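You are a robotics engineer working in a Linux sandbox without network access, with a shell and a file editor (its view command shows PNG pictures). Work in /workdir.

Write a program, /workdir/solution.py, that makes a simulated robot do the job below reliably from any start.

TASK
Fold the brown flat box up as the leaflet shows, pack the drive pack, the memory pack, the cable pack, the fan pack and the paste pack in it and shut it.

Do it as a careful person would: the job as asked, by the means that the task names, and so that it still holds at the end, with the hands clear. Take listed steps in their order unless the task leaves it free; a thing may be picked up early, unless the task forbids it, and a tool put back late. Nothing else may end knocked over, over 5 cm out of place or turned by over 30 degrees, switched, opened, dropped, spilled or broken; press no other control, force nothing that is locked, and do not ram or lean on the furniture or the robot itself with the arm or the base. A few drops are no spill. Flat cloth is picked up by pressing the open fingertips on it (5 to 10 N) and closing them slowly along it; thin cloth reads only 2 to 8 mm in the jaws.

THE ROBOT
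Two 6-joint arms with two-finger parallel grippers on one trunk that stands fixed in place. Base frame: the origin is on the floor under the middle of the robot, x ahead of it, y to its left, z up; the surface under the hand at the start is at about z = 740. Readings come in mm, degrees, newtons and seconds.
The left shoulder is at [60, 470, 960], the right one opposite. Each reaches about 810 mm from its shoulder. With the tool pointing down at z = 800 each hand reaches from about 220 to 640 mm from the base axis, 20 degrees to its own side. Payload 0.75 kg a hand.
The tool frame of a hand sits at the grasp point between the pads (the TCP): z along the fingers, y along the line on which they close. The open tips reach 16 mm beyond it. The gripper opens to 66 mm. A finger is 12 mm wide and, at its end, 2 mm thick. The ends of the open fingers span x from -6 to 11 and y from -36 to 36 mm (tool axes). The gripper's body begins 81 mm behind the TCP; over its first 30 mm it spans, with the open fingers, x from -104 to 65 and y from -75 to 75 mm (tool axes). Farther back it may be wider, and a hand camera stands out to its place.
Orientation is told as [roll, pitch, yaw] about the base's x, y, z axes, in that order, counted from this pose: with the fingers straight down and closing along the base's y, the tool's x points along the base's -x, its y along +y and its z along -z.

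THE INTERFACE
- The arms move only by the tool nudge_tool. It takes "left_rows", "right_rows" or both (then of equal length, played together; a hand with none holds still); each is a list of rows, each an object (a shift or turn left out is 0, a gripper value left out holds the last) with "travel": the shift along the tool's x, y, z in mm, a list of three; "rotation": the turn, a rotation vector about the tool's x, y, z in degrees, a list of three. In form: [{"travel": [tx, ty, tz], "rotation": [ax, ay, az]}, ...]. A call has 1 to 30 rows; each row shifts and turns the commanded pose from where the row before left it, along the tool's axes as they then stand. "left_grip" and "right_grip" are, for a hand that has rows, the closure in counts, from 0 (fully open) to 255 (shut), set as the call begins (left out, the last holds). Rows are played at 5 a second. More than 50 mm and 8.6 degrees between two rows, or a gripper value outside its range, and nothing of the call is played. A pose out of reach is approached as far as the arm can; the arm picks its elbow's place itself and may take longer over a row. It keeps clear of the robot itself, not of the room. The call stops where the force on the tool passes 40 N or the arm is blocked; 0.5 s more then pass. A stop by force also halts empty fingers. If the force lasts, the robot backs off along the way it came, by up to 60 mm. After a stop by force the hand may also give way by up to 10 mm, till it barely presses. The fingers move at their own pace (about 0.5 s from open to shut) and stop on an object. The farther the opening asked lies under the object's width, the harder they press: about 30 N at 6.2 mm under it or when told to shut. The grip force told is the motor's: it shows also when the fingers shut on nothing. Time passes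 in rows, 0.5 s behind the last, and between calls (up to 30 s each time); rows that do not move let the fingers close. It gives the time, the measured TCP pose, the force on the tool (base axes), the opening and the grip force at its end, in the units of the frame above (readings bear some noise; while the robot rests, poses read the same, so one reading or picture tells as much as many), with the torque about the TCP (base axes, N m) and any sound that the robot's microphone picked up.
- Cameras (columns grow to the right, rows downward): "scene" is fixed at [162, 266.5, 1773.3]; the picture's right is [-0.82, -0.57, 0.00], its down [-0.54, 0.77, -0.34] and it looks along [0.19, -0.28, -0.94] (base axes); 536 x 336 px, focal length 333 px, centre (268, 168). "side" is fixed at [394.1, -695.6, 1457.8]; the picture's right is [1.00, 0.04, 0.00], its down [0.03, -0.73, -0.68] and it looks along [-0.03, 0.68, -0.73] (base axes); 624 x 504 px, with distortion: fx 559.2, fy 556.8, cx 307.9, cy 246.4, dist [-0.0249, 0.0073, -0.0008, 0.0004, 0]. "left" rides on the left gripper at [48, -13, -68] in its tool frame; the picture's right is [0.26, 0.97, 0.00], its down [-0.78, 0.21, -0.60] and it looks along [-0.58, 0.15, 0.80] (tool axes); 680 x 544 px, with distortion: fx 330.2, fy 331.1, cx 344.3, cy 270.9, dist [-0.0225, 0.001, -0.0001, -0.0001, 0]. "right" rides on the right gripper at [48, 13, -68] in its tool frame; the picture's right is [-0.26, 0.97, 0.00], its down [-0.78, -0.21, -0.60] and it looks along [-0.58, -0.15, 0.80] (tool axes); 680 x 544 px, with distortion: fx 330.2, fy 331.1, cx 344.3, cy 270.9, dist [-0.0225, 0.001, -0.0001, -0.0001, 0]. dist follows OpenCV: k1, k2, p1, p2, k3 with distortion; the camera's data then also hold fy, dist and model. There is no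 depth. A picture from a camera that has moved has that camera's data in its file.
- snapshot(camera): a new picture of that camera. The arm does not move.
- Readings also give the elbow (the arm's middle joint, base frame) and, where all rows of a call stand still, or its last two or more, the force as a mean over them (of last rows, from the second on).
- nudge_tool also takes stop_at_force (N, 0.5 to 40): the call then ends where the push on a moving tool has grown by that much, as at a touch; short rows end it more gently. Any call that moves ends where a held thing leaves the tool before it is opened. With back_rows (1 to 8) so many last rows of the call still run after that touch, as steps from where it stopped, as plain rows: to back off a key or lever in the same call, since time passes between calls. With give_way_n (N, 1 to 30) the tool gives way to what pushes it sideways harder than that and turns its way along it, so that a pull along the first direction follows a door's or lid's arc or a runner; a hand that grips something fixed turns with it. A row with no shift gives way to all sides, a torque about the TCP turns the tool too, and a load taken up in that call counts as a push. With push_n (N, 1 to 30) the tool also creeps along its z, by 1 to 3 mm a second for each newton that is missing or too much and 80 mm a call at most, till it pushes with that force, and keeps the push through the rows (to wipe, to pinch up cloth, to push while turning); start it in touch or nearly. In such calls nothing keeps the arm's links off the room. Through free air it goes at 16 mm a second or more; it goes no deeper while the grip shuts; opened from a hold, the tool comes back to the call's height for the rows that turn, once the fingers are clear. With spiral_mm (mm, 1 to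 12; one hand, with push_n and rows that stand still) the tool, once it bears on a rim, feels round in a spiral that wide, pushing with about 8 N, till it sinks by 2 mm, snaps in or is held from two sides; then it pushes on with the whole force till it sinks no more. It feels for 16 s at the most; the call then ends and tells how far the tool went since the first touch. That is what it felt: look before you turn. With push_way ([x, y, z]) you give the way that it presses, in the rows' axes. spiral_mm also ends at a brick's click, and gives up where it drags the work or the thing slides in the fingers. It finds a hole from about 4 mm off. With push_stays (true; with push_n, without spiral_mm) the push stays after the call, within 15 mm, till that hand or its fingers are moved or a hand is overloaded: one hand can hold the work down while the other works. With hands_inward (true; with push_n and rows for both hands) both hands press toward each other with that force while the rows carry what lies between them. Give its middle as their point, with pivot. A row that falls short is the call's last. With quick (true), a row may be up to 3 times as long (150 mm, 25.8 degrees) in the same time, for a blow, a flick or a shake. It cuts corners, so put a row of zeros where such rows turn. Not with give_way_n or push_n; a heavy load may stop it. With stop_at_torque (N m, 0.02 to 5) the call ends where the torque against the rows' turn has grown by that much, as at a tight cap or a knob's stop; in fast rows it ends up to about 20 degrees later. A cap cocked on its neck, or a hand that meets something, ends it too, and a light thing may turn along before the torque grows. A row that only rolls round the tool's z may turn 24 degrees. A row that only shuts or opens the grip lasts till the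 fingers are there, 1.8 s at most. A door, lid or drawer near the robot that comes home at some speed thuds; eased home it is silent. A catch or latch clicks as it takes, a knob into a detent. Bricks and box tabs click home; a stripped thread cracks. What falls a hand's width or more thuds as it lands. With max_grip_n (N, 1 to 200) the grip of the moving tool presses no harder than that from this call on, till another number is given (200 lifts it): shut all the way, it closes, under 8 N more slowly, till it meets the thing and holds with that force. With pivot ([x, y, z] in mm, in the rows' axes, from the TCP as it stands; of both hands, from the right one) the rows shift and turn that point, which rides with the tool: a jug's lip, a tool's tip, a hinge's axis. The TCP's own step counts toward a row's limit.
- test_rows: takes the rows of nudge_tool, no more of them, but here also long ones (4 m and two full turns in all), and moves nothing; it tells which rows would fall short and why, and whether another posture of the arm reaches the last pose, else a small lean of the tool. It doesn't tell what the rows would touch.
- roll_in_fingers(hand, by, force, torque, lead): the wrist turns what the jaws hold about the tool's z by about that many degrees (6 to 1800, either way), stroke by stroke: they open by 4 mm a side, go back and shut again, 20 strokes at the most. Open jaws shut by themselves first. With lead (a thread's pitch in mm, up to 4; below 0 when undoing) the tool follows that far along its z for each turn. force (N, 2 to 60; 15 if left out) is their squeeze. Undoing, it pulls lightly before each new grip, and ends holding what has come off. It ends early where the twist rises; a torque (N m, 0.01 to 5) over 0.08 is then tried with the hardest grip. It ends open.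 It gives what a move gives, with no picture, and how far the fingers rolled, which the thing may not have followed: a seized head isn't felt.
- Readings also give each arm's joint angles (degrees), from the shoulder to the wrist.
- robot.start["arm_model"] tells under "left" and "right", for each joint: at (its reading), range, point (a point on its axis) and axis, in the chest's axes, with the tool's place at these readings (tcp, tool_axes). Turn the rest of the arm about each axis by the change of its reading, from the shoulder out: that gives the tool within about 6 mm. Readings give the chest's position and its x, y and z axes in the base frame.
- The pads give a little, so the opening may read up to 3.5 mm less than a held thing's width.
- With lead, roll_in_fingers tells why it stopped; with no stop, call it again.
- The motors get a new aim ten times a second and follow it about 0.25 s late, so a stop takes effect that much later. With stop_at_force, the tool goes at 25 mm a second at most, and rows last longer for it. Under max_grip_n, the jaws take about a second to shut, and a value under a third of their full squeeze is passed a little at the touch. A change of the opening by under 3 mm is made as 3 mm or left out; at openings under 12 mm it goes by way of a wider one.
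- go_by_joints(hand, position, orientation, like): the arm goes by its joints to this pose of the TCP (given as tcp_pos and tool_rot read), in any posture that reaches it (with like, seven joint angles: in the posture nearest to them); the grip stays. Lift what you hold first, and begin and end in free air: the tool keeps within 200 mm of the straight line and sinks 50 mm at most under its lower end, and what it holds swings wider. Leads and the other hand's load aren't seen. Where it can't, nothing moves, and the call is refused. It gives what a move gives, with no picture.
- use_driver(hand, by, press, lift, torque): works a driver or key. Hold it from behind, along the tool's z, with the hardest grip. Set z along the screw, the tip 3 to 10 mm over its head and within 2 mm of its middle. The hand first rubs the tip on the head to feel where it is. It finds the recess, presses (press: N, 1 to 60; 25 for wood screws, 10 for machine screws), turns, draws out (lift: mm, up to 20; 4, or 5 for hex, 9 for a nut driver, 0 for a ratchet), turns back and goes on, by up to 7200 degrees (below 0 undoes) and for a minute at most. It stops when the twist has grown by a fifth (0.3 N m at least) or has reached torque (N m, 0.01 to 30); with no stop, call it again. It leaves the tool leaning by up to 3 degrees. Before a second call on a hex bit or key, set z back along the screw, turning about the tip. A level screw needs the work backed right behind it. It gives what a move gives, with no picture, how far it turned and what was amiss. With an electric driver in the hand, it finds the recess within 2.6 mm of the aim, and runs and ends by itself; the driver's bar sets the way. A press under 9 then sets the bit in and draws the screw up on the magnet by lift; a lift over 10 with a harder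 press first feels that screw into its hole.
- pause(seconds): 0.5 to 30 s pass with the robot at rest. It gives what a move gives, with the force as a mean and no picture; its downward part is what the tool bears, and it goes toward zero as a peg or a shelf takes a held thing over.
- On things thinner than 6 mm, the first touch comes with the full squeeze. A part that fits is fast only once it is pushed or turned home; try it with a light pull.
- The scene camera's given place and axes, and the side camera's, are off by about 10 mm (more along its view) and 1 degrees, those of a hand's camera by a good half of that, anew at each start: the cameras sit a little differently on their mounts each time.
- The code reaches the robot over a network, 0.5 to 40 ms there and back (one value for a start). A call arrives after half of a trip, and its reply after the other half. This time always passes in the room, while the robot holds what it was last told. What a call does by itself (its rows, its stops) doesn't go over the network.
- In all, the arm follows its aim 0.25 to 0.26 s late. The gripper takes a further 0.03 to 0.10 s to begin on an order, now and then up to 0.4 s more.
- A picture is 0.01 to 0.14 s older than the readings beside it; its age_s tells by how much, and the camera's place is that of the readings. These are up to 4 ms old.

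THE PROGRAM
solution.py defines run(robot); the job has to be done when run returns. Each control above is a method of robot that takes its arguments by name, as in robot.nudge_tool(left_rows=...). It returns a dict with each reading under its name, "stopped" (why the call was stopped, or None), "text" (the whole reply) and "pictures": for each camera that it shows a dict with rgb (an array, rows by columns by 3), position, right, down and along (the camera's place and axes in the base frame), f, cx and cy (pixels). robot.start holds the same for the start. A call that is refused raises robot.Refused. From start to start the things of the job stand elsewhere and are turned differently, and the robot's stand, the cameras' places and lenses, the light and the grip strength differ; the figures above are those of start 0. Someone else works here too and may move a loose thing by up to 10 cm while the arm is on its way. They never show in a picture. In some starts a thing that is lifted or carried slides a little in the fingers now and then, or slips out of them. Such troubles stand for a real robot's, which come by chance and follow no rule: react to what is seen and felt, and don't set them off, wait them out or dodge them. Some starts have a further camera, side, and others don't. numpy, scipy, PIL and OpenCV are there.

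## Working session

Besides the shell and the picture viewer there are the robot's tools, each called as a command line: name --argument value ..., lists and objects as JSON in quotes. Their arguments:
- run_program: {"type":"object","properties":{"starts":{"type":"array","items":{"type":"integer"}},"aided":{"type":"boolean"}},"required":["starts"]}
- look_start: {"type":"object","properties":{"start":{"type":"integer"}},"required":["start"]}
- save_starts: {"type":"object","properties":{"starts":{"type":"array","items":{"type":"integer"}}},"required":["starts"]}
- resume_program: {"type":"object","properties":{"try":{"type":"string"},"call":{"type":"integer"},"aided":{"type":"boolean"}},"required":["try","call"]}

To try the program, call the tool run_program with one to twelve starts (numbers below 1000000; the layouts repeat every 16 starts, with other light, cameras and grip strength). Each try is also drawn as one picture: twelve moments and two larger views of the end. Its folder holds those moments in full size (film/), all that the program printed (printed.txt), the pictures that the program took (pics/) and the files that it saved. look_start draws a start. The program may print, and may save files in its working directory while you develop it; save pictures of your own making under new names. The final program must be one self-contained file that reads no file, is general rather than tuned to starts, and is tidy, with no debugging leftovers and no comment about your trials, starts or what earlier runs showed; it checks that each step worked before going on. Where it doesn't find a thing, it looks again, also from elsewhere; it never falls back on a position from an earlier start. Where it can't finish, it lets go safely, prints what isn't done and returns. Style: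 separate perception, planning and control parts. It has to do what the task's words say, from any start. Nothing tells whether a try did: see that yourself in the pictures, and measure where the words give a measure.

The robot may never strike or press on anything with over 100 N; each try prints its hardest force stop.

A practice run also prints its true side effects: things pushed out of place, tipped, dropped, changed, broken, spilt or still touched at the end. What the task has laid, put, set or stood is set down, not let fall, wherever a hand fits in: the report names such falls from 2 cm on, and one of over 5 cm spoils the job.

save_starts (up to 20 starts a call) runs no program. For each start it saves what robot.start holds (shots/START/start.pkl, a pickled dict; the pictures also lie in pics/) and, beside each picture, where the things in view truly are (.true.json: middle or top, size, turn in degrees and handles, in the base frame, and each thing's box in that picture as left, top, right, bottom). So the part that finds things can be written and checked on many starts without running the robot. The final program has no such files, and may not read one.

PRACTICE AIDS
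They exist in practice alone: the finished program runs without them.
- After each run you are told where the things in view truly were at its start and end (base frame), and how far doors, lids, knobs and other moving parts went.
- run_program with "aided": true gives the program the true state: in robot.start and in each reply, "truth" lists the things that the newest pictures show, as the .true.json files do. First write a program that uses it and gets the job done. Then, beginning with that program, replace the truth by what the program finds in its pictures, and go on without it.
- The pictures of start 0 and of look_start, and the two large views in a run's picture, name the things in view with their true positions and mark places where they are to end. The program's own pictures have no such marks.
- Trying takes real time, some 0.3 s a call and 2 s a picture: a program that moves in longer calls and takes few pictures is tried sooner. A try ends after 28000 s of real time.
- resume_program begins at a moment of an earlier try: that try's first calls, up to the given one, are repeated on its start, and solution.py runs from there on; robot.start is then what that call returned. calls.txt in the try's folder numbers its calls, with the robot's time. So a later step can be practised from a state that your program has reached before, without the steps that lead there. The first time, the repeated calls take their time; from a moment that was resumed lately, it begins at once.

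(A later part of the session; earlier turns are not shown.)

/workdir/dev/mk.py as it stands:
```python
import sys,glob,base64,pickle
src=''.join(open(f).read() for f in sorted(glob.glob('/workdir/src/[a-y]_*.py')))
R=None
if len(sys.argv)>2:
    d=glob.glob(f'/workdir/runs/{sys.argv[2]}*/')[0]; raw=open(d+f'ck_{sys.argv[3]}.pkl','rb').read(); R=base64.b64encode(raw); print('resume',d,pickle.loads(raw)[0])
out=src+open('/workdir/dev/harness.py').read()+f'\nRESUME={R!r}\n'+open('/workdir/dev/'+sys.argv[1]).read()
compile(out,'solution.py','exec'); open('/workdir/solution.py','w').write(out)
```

```bash
cd /workdir; wc -l src/*.py dev/*.py; cat dev/go.sh dev/lg.sh; ls
```

```text
   242 src/a_geom.py
   365 src/b_see.py
   253 src/c_plan.py
   224 src/c_steps.py
   194 src/d_move.py
    46 src/e_job.py
   328 src/f_fold.py
    62 dev/calfit.py
    36 dev/calmodel.py
    16 dev/cam.py
    48 dev/dry.py
    20 dev/dyn.py
    23 dev/e1.py
    15 dev/e2.py
     8 dev/e3.py
    14 dev/e4.py
    21 dev/e5.py
    11 dev/e6.py
    32 dev/e7.py
    22 dev/e8.py
     8 dev/f1.py
    18 dev/f2.py
    15 dev/f3.py
    29 dev/fing.py
    37 dev/fing2.py
    19 dev/fm.py
    12 dev/hand.py
    71 dev/harness.py
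    30 dev/kin.py
    99 dev/lib0.py
     7 dev/mk.py
    20 dev/mont.py
    19 dev/mos.py
    33 dev/pl.py
     9 dev/t1.py
    23 dev/t_cal.py
    27 dev/x1.py
    10 dev/x10.py
     2 dev/x11.py
    17 dev/x12.py
    17 dev/x13.py
     8 dev/x14.py
    17 dev/x15.py
     2 dev/x16.py
     6 dev/x17.py
    31 dev/x2.py
    39 dev/x3.py
    39 dev/x4.py
    53 dev/x5.py
    51 dev/x6.py
    11 dev/x7.py
    25 dev/x8.py
     8 dev/x9.py
    11 dev/xc.py
  2803 total
#!/bin/bash
# go.sh start xN.py [run ck]: build, dry-run; a failed dry run leaves a solution.py that stops at once
cd /workdir/dev; s=$1; shift; python3 mk.py "$@" || { echo "(" > ../solution.py; exit; }
o=$(python3 dry.py $((s%16)) 2>&1); if echo "$o" | grep -q -E 'Error|Traceback|File "'; then echo "$o" | tail -12 | cut -c1-200; echo "(" > ../solution.py; else echo "$o" | grep -E 'DRY|noplan|FAIL' | sort | uniq -c | head -5; echo built; fi
#!/bin/bash
# print the log of the newest n runs
for d in $(ls -dt /workdir/runs/*/ | head -${1:-1} | sort); do echo "== $d"; cat $d/log.txt; done
__pycache__
dev
pics
runs
shots
solution.py
src
start0
t1.py
t2.py
t3.py
t4.py
t5.py
t6.py
t7.py
v
```

```bash
cd /workdir; cat src/a_geom.py src/b_see.py
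```

```text
"""Fold a flat mailer box, put five packs into it and shut it, with two soft arms.

Lengths are in mm and angles in degrees; poses are 4 x 4 matrices in the base frame.
"""
import functools
import itertools
import math
import re

import cv2
import numpy as np
from scipy.ndimage import map_coordinates
from scipy.optimize import least_squares
from scipy.spatial import cKDTree
from scipy.spatial.distance import cdist
from scipy.spatial.transform import Rotation

TABLE = 740.0
HANDS = ("left", "right")
X, Y, Z = np.eye(3)


class Failed(Exception):
    """A step could not be done."""


# ============================================================ geometry

def sin(angle):
    return math.sin(math.radians(angle))


def cos(angle):
    return math.cos(math.radians(angle))


def wrap(angle, period=360.0):
    return (angle + period / 2) % period - period / 2


def unit(vector):
    vector = np.asarray(vector, float)
    return vector / np.linalg.norm(vector, axis=-1, keepdims=True)


def rigid(position=(0, 0, 0), axes=None):
    pose = np.eye(4)
    pose[:3, 3] = position
    if axes is not None:
        pose[:3, :3] = axes
    return pose


def rotation(vector):
    """The matrix of a rotation vector given in degrees."""
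    return cv2.Rodrigues(np.radians(np.asarray(vector, float)))[0]


def rotation_vector(matrix):
    return np.degrees(Rotation.from_matrix(matrix).as_rotvec())


def turn(axis, angle, about=(0, 0, 0)):
    axes = rotation(unit(axis) * angle)
    return rigid(about - axes @ np.asarray(about, float), axes)


def nudged(pose, change):
    """The pose shifted and turned by a six-vector given in its own axes."""
    return pose @ rigid(change[:3], rotation(change[3:]))


def apply(pose, points):
    return np.asarray(points, float) @ pose[:3, :3].T + pose[:3, 3]


def inverse(pose):
    return rigid(-pose[:3, :3].T @ pose[:3, 3], pose[:3, :3].T)


def between(start, end, share):
    swing = rotation_vector(start[:3, :3].T @ end[:3, :3])
    return rigid(start[:3, 3] + share * (end[:3, 3] - start[:3, 3]), start[:3, :3] @ rotation(share * swing))


def apart(first, second):
    """Distance and angle between two poses."""
    swing = rotation_vector(first[:3, :3].T @ second[:3, :3])
    return np.linalg.norm(first[:3, 3] - second[:3, 3]), np.linalg.norm(swing)


def aligned(along, across):
    """Axes whose z is `along` and whose y lies toward `across`."""
    z = unit(along)
    y = unit(across - z * np.dot(across, z))
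    return np.column_stack([np.cross(y, z), y, z])


# ============================================================ the arms

SHOULDER = {"left": np.array([60.0, 470.0, 960.0]), "right": np.array([60.0, -470.0, 960.0])}
MIRROR = {"left": -1.0, "right": 1.0}
UPPER_ARM = np.array([60.0, 0.0, 300.0])
FOREARM = 300.0
WRIST_TO_TCP = 199.7
JOINT_RANGE = np.array([[-172, -101, 8, -170, 8, -170], [172, 68, 172, 170, 121, 170]], float)
JOINT_STIFFNESS = np.radians([75.0, 265.0, 227.0, 78.0, 80.0, 20.0])       # N m per degree
TOOL_AT_ZERO = np.diag([-1.0, 1.0, -1.0])
TIP = np.array([4.0, 0.0, 16.0])                  # between the fingertips, in the tool frame
WIDEST = 66.0


def forward(hand, joints):
    """The tool's pose, and each joint's axis with a point on it."""
    sign = MIRROR[hand]
    waist = rotation(Z * sign * joints[0])
    upper = waist @ rotation(Y * joints[1])
    fore = upper @ rotation(Y * joints[2])
    rolled = fore @ rotation(Z * sign * joints[3])
    tool = rolled @ rotation(Y * joints[4]) @ rotation(Z * sign * joints[5])
    elbow = SHOULDER[hand] + upper @ UPPER_ARM
    wrist = elbow + FOREARM * fore[:, 2]
    axes = np.array([sign * Z, waist[:, 1], waist[:, 1], sign * fore[:, 2], rolled[:, 1], sign * tool[:, 2]])
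    points = np.array([SHOULDER[hand], SHOULDER[hand], elbow, wrist, wrist, wrist])
    return rigid(wrist + WRIST_TO_TCP * tool[:, 2], tool), axes, points


def solve(hand, pose):
    """The joint angles that give this pose of the tool, or None where it is too far."""
    reach = pose[:3, 3] - WRIST_TO_TCP * pose[:3, 2] - SHOULDER[hand]
    span, upper = np.linalg.norm(reach), np.linalg.norm(UPPER_ARM)
    if not 20 < span < upper + FOREARM - 0.2:
        return None
    heading = math.degrees(math.atan2(reach[1], reach[0]))
    slope = math.degrees(math.acos(reach[2] / span))
    at_shoulder = math.acos((upper ** 2 + span ** 2 - FOREARM ** 2) / (2 * upper * span))
    at_wrist = math.acos((FOREARM ** 2 + span ** 2 - upper ** 2) / (2 * FOREARM * span))
    shoulder = slope - math.degrees(at_shoulder + math.atan2(UPPER_ARM[0], UPPER_ARM[2]))
    dip = slope + math.degrees(at_wrist)
    rest = (rotation(Z * heading) @ rotation(Y * dip)).T @ pose[:3, :3]
    first, pitch, last = np.degrees([math.atan2(rest[1, 2], rest[0, 2]), math.acos(np.clip(rest[2, 2], -1, 1)),
                                     math.atan2(rest[2, 1], -rest[2, 0])])
    sign = MIRROR[hand]
    return np.array([sign * heading, shoulder, dip - shoulder, sign * first, pitch, sign * last])


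def joint_load(hand, joints, force, point):
    """The joint torques (N m) with which the tool exerts this force at this point of its frame."""
    pose, axes, points = forward(hand, joints)
    return np.cross(axes, apply(pose, point) - points) @ force / 1000


def read_pose(reply, hand):
    axes = Rotation.from_euler("xyz", reply[hand + "_tool_rot"], degrees=True).as_matrix()
    return rigid(reply[hand + "_tcp_pos"], axes @ TOOL_AT_ZERO)


# ============================================================ the box
# Its frame lies under the middle of the floor: u runs across, v toward the lid, z up.
# Panels with a + or - in their name lie on that side of u.

CARD = 3.0
SIDE_U, WALL_V, EAR_V, WING_U = 101.5, 86.5, 83.0, 96.0
RIDGE_V, INNER_V, LID_V, FLAP_V = 140.0, 146.5, 140.0, 302.4
LENGTH = {"side": 52.0, "wing": 46.5, "flap": 43.6, "front": 53.5}      # from a panel's crease to its edge
HALF_WIDTH = {"side": 70.0, "wing": 35.0, "flap": 70.0, "front": 80.0}  # how far from its middle it is worked


def box_panels():
    """Each panel's parent, a point on its crease, the way it leads from there, and its flat outline."""
    def both_ways(half):
        return half + [(-u, v) for u, v in reversed(half)]

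    panels = {
        "floor": (None, (0, 0), (0, 1), both_ways([(SIDE_U, -WALL_V), (SIDE_U, WALL_V)])),
        "front": ("floor", (0, -WALL_V), (0, -1), both_ways([(102, -RIDGE_V), (102, -WALL_V)])),
        "ridge": ("front", (0, -RIDGE_V), (0, -1), both_ways([(98.5, -INNER_V), (98.5, -RIDGE_V)])),
        "inner": ("ridge", (0, -INNER_V), (0, -1), both_ways([(96.5, -198), (98.5, -INNER_V)])),
        "back": ("floor", (0, WALL_V), (0, 1), both_ways([(102, WALL_V), (102, LID_V)])),
        "lid": ("back", (0, LID_V), (0, 1), both_ways([(98, LID_V), (99, FLAP_V)])),
        "flap": ("lid", (0, FLAP_V), (0, 1), both_ways([(94, FLAP_V), (82, 346)])),
    }
    for mark, s in (("+", 1), ("-", -1)):
        def placed(outline, along=1):
            return [(s * u, along * v) for u, v in outline][::s * along]

        ear = [(104, EAR_V), (152.5, EAR_V), (152.5, 123), (143, 143), (104, 143)]
        wing = [(WING_U, 145), (108.5, 148), (122, 160), (142.5, 193), (142.5, 280), (WING_U, 298.5)]
        side = [(SIDE_U, -EAR_V), (153.5, -EAR_V), (153.5, EAR_V), (SIDE_U, EAR_V)]
        panels["side" + mark] = ("floor", (s * SIDE_U, 0), (s, 0), placed(side))
        panels["front ear" + mark] = ("side" + mark, (s * 128, -EAR_V), (0, -1), placed(ear, -1))
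        panels["back ear" + mark] = ("side" + mark, (s * 128, EAR_V), (0, 1), placed(ear))
        panels["wing" + mark] = ("lid", (s * WING_U, 236), (s, 0), placed(wing))
    return panels


PANELS = box_panels()
CREASES = list(PANELS)[1:]


def kind(name):
    return name.rstrip("+-")


def twin(name):
    return kind(name) + ("-" if name.endswith("+") else "+")


def family(name):
    """A panel and all that hang on it."""
    return [name] + [kin for child in CREASES if PANELS[child][0] == name for kin in family(child)]


def crease_line(name):
    """A point on a panel's crease and the axis about which it folds, as the blank lies flat."""
    _, point, way, _ = PANELS[name]
    return np.array([*point, CARD / 2]), np.cross([*way, 0], Z)


def fold(frame, angles):
    """For each panel the pose that carries it from its place in the flat blank to where it stands."""
    poses = {"floor": frame}
    for name in CREASES:
        point, axis = crease_line(name)
        poses[name] = poses[PANELS[name][0]] @ turn(axis, angles[name], point)
    return poses


def box_frame(x, y, yaw):
    return rigid((x, y, TABLE), rotation(Z * yaw))


def heading_of(frame):
    return math.degrees(math.atan2(frame[1, 0], frame[0, 0]))


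def slab(name):
    """The corners of a panel, lower face first."""
    return np.array([(u, v, z) for z in (0, CARD) for u, v in PANELS[name][3]], float)


SLABS = {name: slab(name) for name in PANELS}


# ============================================================ perception

class Picture:
    """A camera's picture and lens; `given` is the camera's pose as the robot tells it."""

    def __init__(self, name, data):
        self.name = name
        self.rgb = cv2.GaussianBlur(np.asarray(data["rgb"], np.float32), (0, 0), 0.8)
        axes = np.column_stack([data["right"], data["down"], data["along"]])
        self.given = rigid(data["position"], Rotation.from_matrix(axes).as_matrix())
        self.focal = np.array([data["f"], data.get("fy", data["f"])], float)
        self.centre = np.array([data["cx"], data["cy"]], float)
        self.radial = (0.0, 0.0) if data.get("dist") is None else data["dist"][:2]
        self.size = np.array(self.rgb.shape[1::-1])
        self.warmth = (self.rgb[..., 0] - self.rgb[..., 2]) / (self.rgb.sum(2) + 10)

    def project(self, camera, points):
        """Pixels of points in space; points behind or far beside the camera land outside the picture."""
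        seen = (np.asarray(points, float) - camera[:3, 3]) @ camera[:3, :3]
        flat = seen[..., :2] / np.maximum(seen[..., 2:], 1.0)
        square = np.minimum((flat ** 2).sum(-1, keepdims=True), 3.0)
        return flat * (1 + self.radial[0] * square + self.radial[1] * square ** 2) * self.focal + self.centre

    def holds(self, pixels, margin=0):
        return ((pixels >= margin) & (pixels <= self.size - 1 - margin)).all(-1)


def sample(image, pixels, outside=np.nan):
    return map_coordinates(image, [pixels[..., 1], pixels[..., 0]], order=1, cval=outside)


def image_normals(picture, camera, points, tangents, outward):
    """Pixels of points on edges, and there the edges' outward normals in the picture."""
    pixels = picture.project(camera, points)
    along = picture.project(camera, points + tangents) - pixels
    normals = unit(along[:, ::-1] * [1, -1] + 1e-9)
    way = ((picture.project(camera, points + outward) - pixels) * normals).sum(1)
    return pixels, normals * np.where(way < 0, -1, 1)[:, None]


def find_edges(score, pixels, normals, reach, run=5):
    """How far along each normal the score drops from 1 to 0, nearest such place first; nan for none."""
    steps = np.arange(-reach - run, reach + run + 1)
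    profile = sample(score, pixels[:, None] + steps[None, :, None] * normals[:, None])

    def at(offset):
        return profile[:, run + offset:run + offset + 2 * reach]

    with np.errstate(invalid="ignore", divide="ignore"):
        crossing = (at(0) >= 0.5) & (at(1) < 0.5)
        for offset in (run - 1, run):
            crossing &= (at(1 - offset) > 0.62) & (at(offset) < 0.38)
        place = steps[run:run + 2 * reach] + (at(0) - 0.5) / (at(0) - at(1))
    best = np.where(crossing, np.abs(place), np.inf).argmin(1)
    rows = np.arange(len(pixels))
    return np.where(crossing[rows, best], place[rows, best], np.nan)


def edge_samples(outline, spacing):
    """Points along a polyline, with its direction at each."""
    points, ways = [], []
    for start, end in zip(outline[:-1], outline[1:]):
        length = np.linalg.norm(end - start)
        count = int(length // spacing)
        for share in (np.arange(count) + 0.5) / max(count, 1):
            points.append(start + share * (end - start))
            ways.append((end - start) / length)
    return np.array(points).reshape(-1, 3), np.array(ways).reshape(-1, 3)


# The open fingers' outlines in the right tool's frame, as its camera sees them.
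FINGER_OUTLINES = np.array([[[14.0, -44.2, -9.4], [8.6, -33.3, 16.4], [-1.0, -32.6, 15.2], [-14.8, -36.6, -22.0]],
                            [[-14.0, 36.1, -22.0], [-0.6, 32.4, 14.6], [9.2, 32.8, 15.5], [14.4, 43.2, -9.5]]])


def measure_mount(hand, pictures, mount):
    """How a hand's camera really sits on it, from the dark fingers in its pictures: change and covariance."""
    grey = np.percentile([picture.rgb.max(2) for picture in pictures], 65, axis=0)
    dark, light = np.percentile(grey, (12, 70))
    score = np.clip((light - grey) / (light - dark), -0.2, 1.2)
    points, tangents, outward = [], [], []
    for outline in FINGER_OUTLINES * [1, MIRROR[hand], 1]:
        found, ways = edge_samples(outline, 2.0)
        points.append(found)
        tangents.append(ways)
        outward.append(unit(found - (0.7 * outline[1:3].mean(0) + 0.3 * outline[[0, 3]].mean(0))))
    points, tangents, outward = (np.vstack(part) for part in (points, tangents, outward))
    lens = pictures[0]
    _, normals = image_normals(lens, mount, points, tangents, outward)
    shifts = np.array(list(itertools.product(np.arange(-20, 21, 1.6), repeat=3)))
    pixels = lens.project(mount, points - (shifts @ mount[:3, :3].T)[:, None])
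    contrast = sample(score, pixels - 5 * normals, 0.5) - sample(score, pixels + 5 * normals, 0.5)
    change = np.r_[shifts[contrast.mean(1).argmax()], 0, 0, 0]
    spread = np.array([10, 10, 10, 0.45, 0.45, 0.45])
    for reach in (10, 5, 4):
        pixels, normals = image_normals(lens, nudged(mount, change), points, tangents, outward)
        offsets = find_edges(score, pixels, normals, reach, run=4)
        good = np.isfinite(offsets)
        if good.sum() < 20:
            return np.zeros(6), np.diag(spread ** 2)

        def misses(values):
            moved = lens.project(nudged(mount, values), points) - pixels
            return np.r_[((moved * normals).sum(1) - offsets)[good] / 1.5, values / spread]

        result = least_squares(misses, change, loss="soft_l1")
        change = result.x
    return change, np.linalg.inv(result.jac.T @ result.jac) + np.diag([0.4, 0.4, 0.4, 0, 0, 0]) ** 2


def panel_samples(name):
    corners = SLABS[name][:len(SLABS[name]) // 2]
    return edge_samples(np.vstack([corners, corners[:1]]), 6.0)


def panel_surface(name):
    """Points all over a panel."""
    outline = SLABS[name][:len(SLABS[name]) // 2, :2].astype(np.float32)
    low, high = outline.min(0), outline.max(0)
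    inside = [(u, v, 0) for u in np.arange(low[0] + 7, high[0], 14) for v in np.arange(low[1] + 7, high[1], 14)
              if cv2.pointPolygonTest(outline, (float(u), float(v)), False) > 0]
    return np.vstack([panel_samples(name)[0], np.reshape(inside, (-1, 3))]) + Z * CARD / 2


EDGES = {name: panel_samples(name) for name in PANELS}
SURFACE = {name: panel_surface(name) for name in PANELS}


def draw_solids(picture, camera, solids, shrink=1):
    """A mask of convex solids, each given by its corners."""
    mask = np.zeros(picture.size[::-1] // shrink, np.uint8)
    for corners in solids:
        depth = (corners - camera[:3, 3]) @ camera[:3, 2] - 15.0
        if depth.min() < 0:
            front, behind = np.nonzero(depth > 0)[0], np.nonzero(depth <= 0)[0]
            cuts = [corners[i] + (corners[j] - corners[i]) * depth[i] / (depth[i] - depth[j])
                    for i in front for j in behind]
            corners = np.array([*corners[front], *cuts])
        if len(corners):
            pixels = np.clip((picture.project(camera, corners) + 0.5) / shrink - 0.5, -3e4, 3e4)
            cv2.fillConvexPoly(mask, cv2.convexHull(np.round(pixels * 8).astype(np.int32)), 1, shift=3)
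    return mask


class Scene:
    """What is known of the arms' and cameras' errors, the box's place and its creases, as one Gaussian."""

    JOINTS = {"left": slice(0, 6), "right": slice(6, 12)}
    CAMERA = {"left": slice(12, 18), "right": slice(18, 24), "scene": slice(24, 30)}
    PLACE = slice(30, 33)
    ANGLE = {name: 33 + i for i, name in enumerate(CREASES)}
    JITTER = slice(33 + len(CREASES), 39 + len(CREASES))          # of the camera, in one picture

    def __init__(self, start):
        self.mean = np.zeros(self.JITTER.stop)
        spread = np.full(self.JITTER.stop, 0.02)
        self.mount = {}
        for hand in HANDS:
            self.mount[hand] = inverse(read_pose(start, hand)) @ Picture(hand, start["pictures"][hand]).given
            spread[self.JOINTS[hand]] = [1.0, 0.7, 0.7, 2.5, 2.0, 1.5]
            spread[self.CAMERA[hand]] = [8, 8, 8, 0.5, 0.5, 0.5]
        spread[self.CAMERA["scene"]] = [10, 10, 18, 1, 1, 1]
        self.covariance = np.diag(spread ** 2)
        self.tones = {}

    # ---- what is believed

    @property
    def place(self):
        return self.mean[self.PLACE].copy()

    @property
    def frame(self):
        return box_frame(*self.place)

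    @property
    def angles(self):
        return {name: self.mean[index] for name, index in self.ANGLE.items()}

    @property
    def panels(self):
        return fold(self.frame, self.angles)

    def solids(self, frame=None, angles=None):
        poses = fold(self.frame if frame is None else frame, {**self.angles, **(angles or {})})
        return [apply(poses[name], SLABS[name]) for name in PANELS]

    def obstacles(self, without=()):
        return np.zeros((0, 3))

    def joint_errors(self, hand):
        return self.mean[self.JOINTS[hand]]

    def true_joints(self, picture):
        return solve(picture.name, picture.given @ inverse(self.mount[picture.name])) + self.joint_errors(picture.name)

    def camera(self, picture):
        """Where the camera really stood."""
        pose = picture.given
        if picture.name in HANDS:
            pose = forward(picture.name, self.true_joints(picture))[0] @ self.mount[picture.name]
        return nudged(pose, self.mean[self.CAMERA[picture.name]] + self.mean[self.JITTER])

    def assume(self, part, mean, covariance):
        """Forget what was known of this part of the state."""
        index = np.atleast_1d(np.arange(len(self.mean))[part])
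        self.mean[index] = mean
        self.covariance[index, :] = 0
        self.covariance[:, index] = 0
        self.covariance[np.ix_(index, index)] = covariance

    def expect_place(self, place=None, shift=8.0, swing=3.0):
        self.assume(self.PLACE, self.place if place is None else place, np.diag([shift, shift, swing]) ** 2)

    def expect_angle(self, name, angle, spread=4.0):
        self.assume(self.ANGLE[name], angle, spread ** 2)

    # ---- telling card from table

    def learn_tones(self, pictures):
        """Note how warm table and card look to a camera, from where the box is believed to lie."""
        card, table = [], []
        for picture in pictures:
            mask = draw_solids(picture, self.camera(picture), self.solids())
            lit = picture.rgb.max(2) > 0.5 * np.percentile(picture.rgb.max(2), 70)
            around = cv2.dilate(mask, np.ones((picture.size[0] // 8,) * 2, np.uint8)) > mask
            card.append(picture.warmth[(mask > 0) & lit])
            table.append(picture.warmth[around & lit])
        card, table = np.median(np.concatenate(card)), np.concatenate(table)
        self.tones[pictures[0].name] = np.median(table[table < np.percentile(table, 10) + 0.06]), card

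    def cardness(self, picture):
        """1 on card, 0 on the table and nan where the picture is too dark to tell."""
        table, card = self.tones[picture.name]
        brightness = picture.rgb.max(2)
        score = (picture.warmth - table) / (card - table)
        return np.where(brightness > 0.3 * np.percentile(brightness, 75), score, np.nan)

    def votes(self, picture, shrink):
        score = np.nan_to_num(self.cardness(picture), nan=0.5)
        votes = (np.abs(score - 1) < 0.3).astype(np.float32) - (score < 0.3)
        return cv2.resize(votes, tuple(picture.size // shrink), interpolation=cv2.INTER_AREA)

    # ---- searching

    def search_blank(self, picture):
        """Find the flat blank anywhere on the table in the scene camera's picture."""
        cell = 4.0
        grid = np.stack(np.meshgrid(np.arange(-150, 1000, cell), np.arange(-750, 750, cell), [TABLE]), -1)[:, :, 0]
        pixels = picture.project(self.camera(picture), grid)
        warmth, brightness = sample(picture.warmth, pixels), sample(picture.rgb.max(2), pixels)
        middle = (np.abs(grid[..., 0] - 440) < 140) & (np.abs(grid[..., 1]) < 500) & np.isfinite(warmth)
        lit = np.nan_to_num(brightness) > 0.4 * np.median(brightness[middle])
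        table, card = np.percentile(warmth[middle & lit], (20, 80))
        score = np.where(lit, (warmth - table) / (card - table), 0.5)
        votes = (np.abs(score - 1) < 0.3).astype(np.float32) - (score < 0.3)
        best = (-np.inf,)
        for yaw in range(0, 360, 3):
            template = np.zeros((201, 201), np.uint8)
            for corners in self.solids(box_frame(0, 0, yaw)):
                cv2.fillConvexPoly(template, cv2.convexHull(np.round(corners[:, :2] / cell + 100).astype(np.int32)), 1)
            rim = cv2.dilate(template, np.ones((11, 11), np.uint8)) - template
            match = cv2.filter2D(votes, -1, template.astype(np.float32) - rim, borderType=cv2.BORDER_CONSTANT)
            at = np.unravel_index(match.argmax(), match.shape)
            best = max(best, (match[at] / (template.sum() + rim.sum()), *grid[at][:2], yaw))
        if best[0] < 0.35:
            return False
        self.expect_place(best[1:], 25.0, 4.0)
        self.learn_tones([picture])
        return True

    def agreement(self, pictures, choices):
        """For each choice of (place, angles): how well its outline fits the card seen in the pictures."""
        totals = np.zeros(len(choices))
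        for picture in pictures:
            shrink = 1 if picture.name == "scene" else 4
            votes, camera = self.votes(picture, shrink), self.camera(picture)
            for i, (place, angles) in enumerate(choices):
                mask = draw_solids(picture, camera, self.solids(box_frame(*place), angles), shrink)
                totals[i] += votes[mask > 0].sum()
        return totals

    # ---- fitting

    def outline(self, picture, camera):
        """The points on the box's outline in this picture: panel numbers, points, pixels and normals."""
        poses, parts = self.panels, []
        for number, name in enumerate(PANELS):
            points, tangents = EDGES[name]
            outward = np.cross(tangents, Z)
            view = apply(inverse(poses[name]), camera[:3, 3]) - points
            upper = ((view * outward).sum(1) > 0) != (view[:, 2] > 0)
            axes = poses[name][:3, :3].T
            bulge = outward + np.where(upper, 1, -1)[:, None] * Z
            parts.append((np.full(len(points), number), apply(poses[name], points + upper[:, None] * CARD * Z),
                          tangents @ axes, bulge @ axes))
        numbers, points, tangents, outward = (np.concatenate(part) for part in zip(*parts))
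        pixels, normals = image_normals(picture, camera, points, tangents, outward)
        depth = (points - camera[:3, 3]) @ camera[:3, 2]
        keep = picture.holds(pixels, 6) & (depth > 40)
        mask = draw_solids(picture, camera, self.solids()).astype(np.float32)
        gap = np.clip(4 * picture.focal[0] / np.maximum(depth, 40), 2.5, 12)[:, None]
        keep &= sample(mask, pixels + gap * normals, 0) + sample(mask, pixels + 2.5 * normals, 0) < 0.5
        return numbers[keep], points[keep], pixels[keep], normals[keep], depth[keep]

    def sensitivity(self, picture, camera, numbers, points, pixels, normals):
        """How far each outline point moves along its normal for a unit change in each part of the state."""
        slope = np.column_stack([((picture.project(camera, points + 0.1 * axis) - pixels) * normals).sum(1) * 10
                                 for axis in (X, Y, Z)])

        def swing(axis, about):
            return np.radians((np.cross(axis, points - about) * slope).sum(1))

        rows = np.zeros((len(points), len(self.mean)))
        own = np.column_stack([slope @ camera[:3, :3]] + [swing(axis, camera[:3, 3]) for axis in camera[:3, :3].T])
        rows[:, self.CAMERA[picture.name]] = rows[:, self.JITTER] = -own
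        if picture.name in HANDS:
            _, axes, centres = forward(picture.name, self.true_joints(picture))
            rows[:, self.JOINTS[picture.name]] = -np.column_stack([swing(*joint) for joint in zip(axes, centres)])
        rows[:, self.PLACE] = np.column_stack([slope[:, :2], swing(Z, self.frame[:3, 3])])
        poses = self.panels
        for number, name in enumerate(PANELS):
            while name != "floor":
                point, axis = crease_line(name)
                moved = swing(poses[name][:3, :3] @ axis, apply(poses[name], point))
                rows[numbers == number, self.ANGLE[name]] = moved[numbers == number]
                name = PANELS[name][0]
        return rows

    def fit(self, picture):
        """Bring the belief in line with the box's outline in a picture; tells how many points fit and don't."""
        jitter = [0.3] * 3 + [0.02] * 3 if picture.name == "scene" else [0.6] * 3 + [0.15] * 3
        self.assume(self.JITTER, 0, np.diag(jitter) ** 2)
        score, run = self.cardness(picture), 3 if picture.name == "scene" else 5
        prior, weight = self.mean.copy(), np.linalg.inv(self.covariance)
        doubt, information, fitting = None, weight, np.zeros(0, bool)
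        for _ in range(9):
            camera = self.camera(picture)
            numbers, points, pixels, normals, depth = self.outline(picture, camera)
            if len(points) < 8:
                break
            rows = self.sensitivity(picture, camera, numbers, points, pixels, normals)
            noise = np.hypot(0.5, 0.7 * picture.focal[0] / depth)
            if doubt is None:
                doubt = np.percentile(np.sqrt(((rows @ self.covariance) * rows).sum(1)), 90)
            offsets = find_edges(score, pixels, normals, int(np.clip(3 * doubt, 4, 60)), run)
            found = np.isfinite(offsets)
            rows, offsets, noise = rows[found], offsets[found], noise[found]
            width, step = np.maximum(noise, 0.5 * doubt), np.zeros(len(prior))
            for _ in range(4):
                trust = 0.4 / width ** 2 / (1 + ((offsets - rows @ step) / (1.5 * width)) ** 2)
                information = weight + (rows.T * trust) @ rows
                step = np.linalg.solve(information, (rows.T * trust) @ offsets + weight @ (prior - self.mean))
            self.mean += step
            fitting = np.abs(offsets - rows @ step) < 2 * noise
            doubt *= 0.55
        good, bad = int(fitting.sum()), int((~fitting).sum())
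        if good < 15 or bad > 0.6 * good:
            self.mean = prior
            return 0, bad
        self.covariance = np.linalg.inv(information)
        self.mean[self.JITTER] = 0
        return good, bad
```

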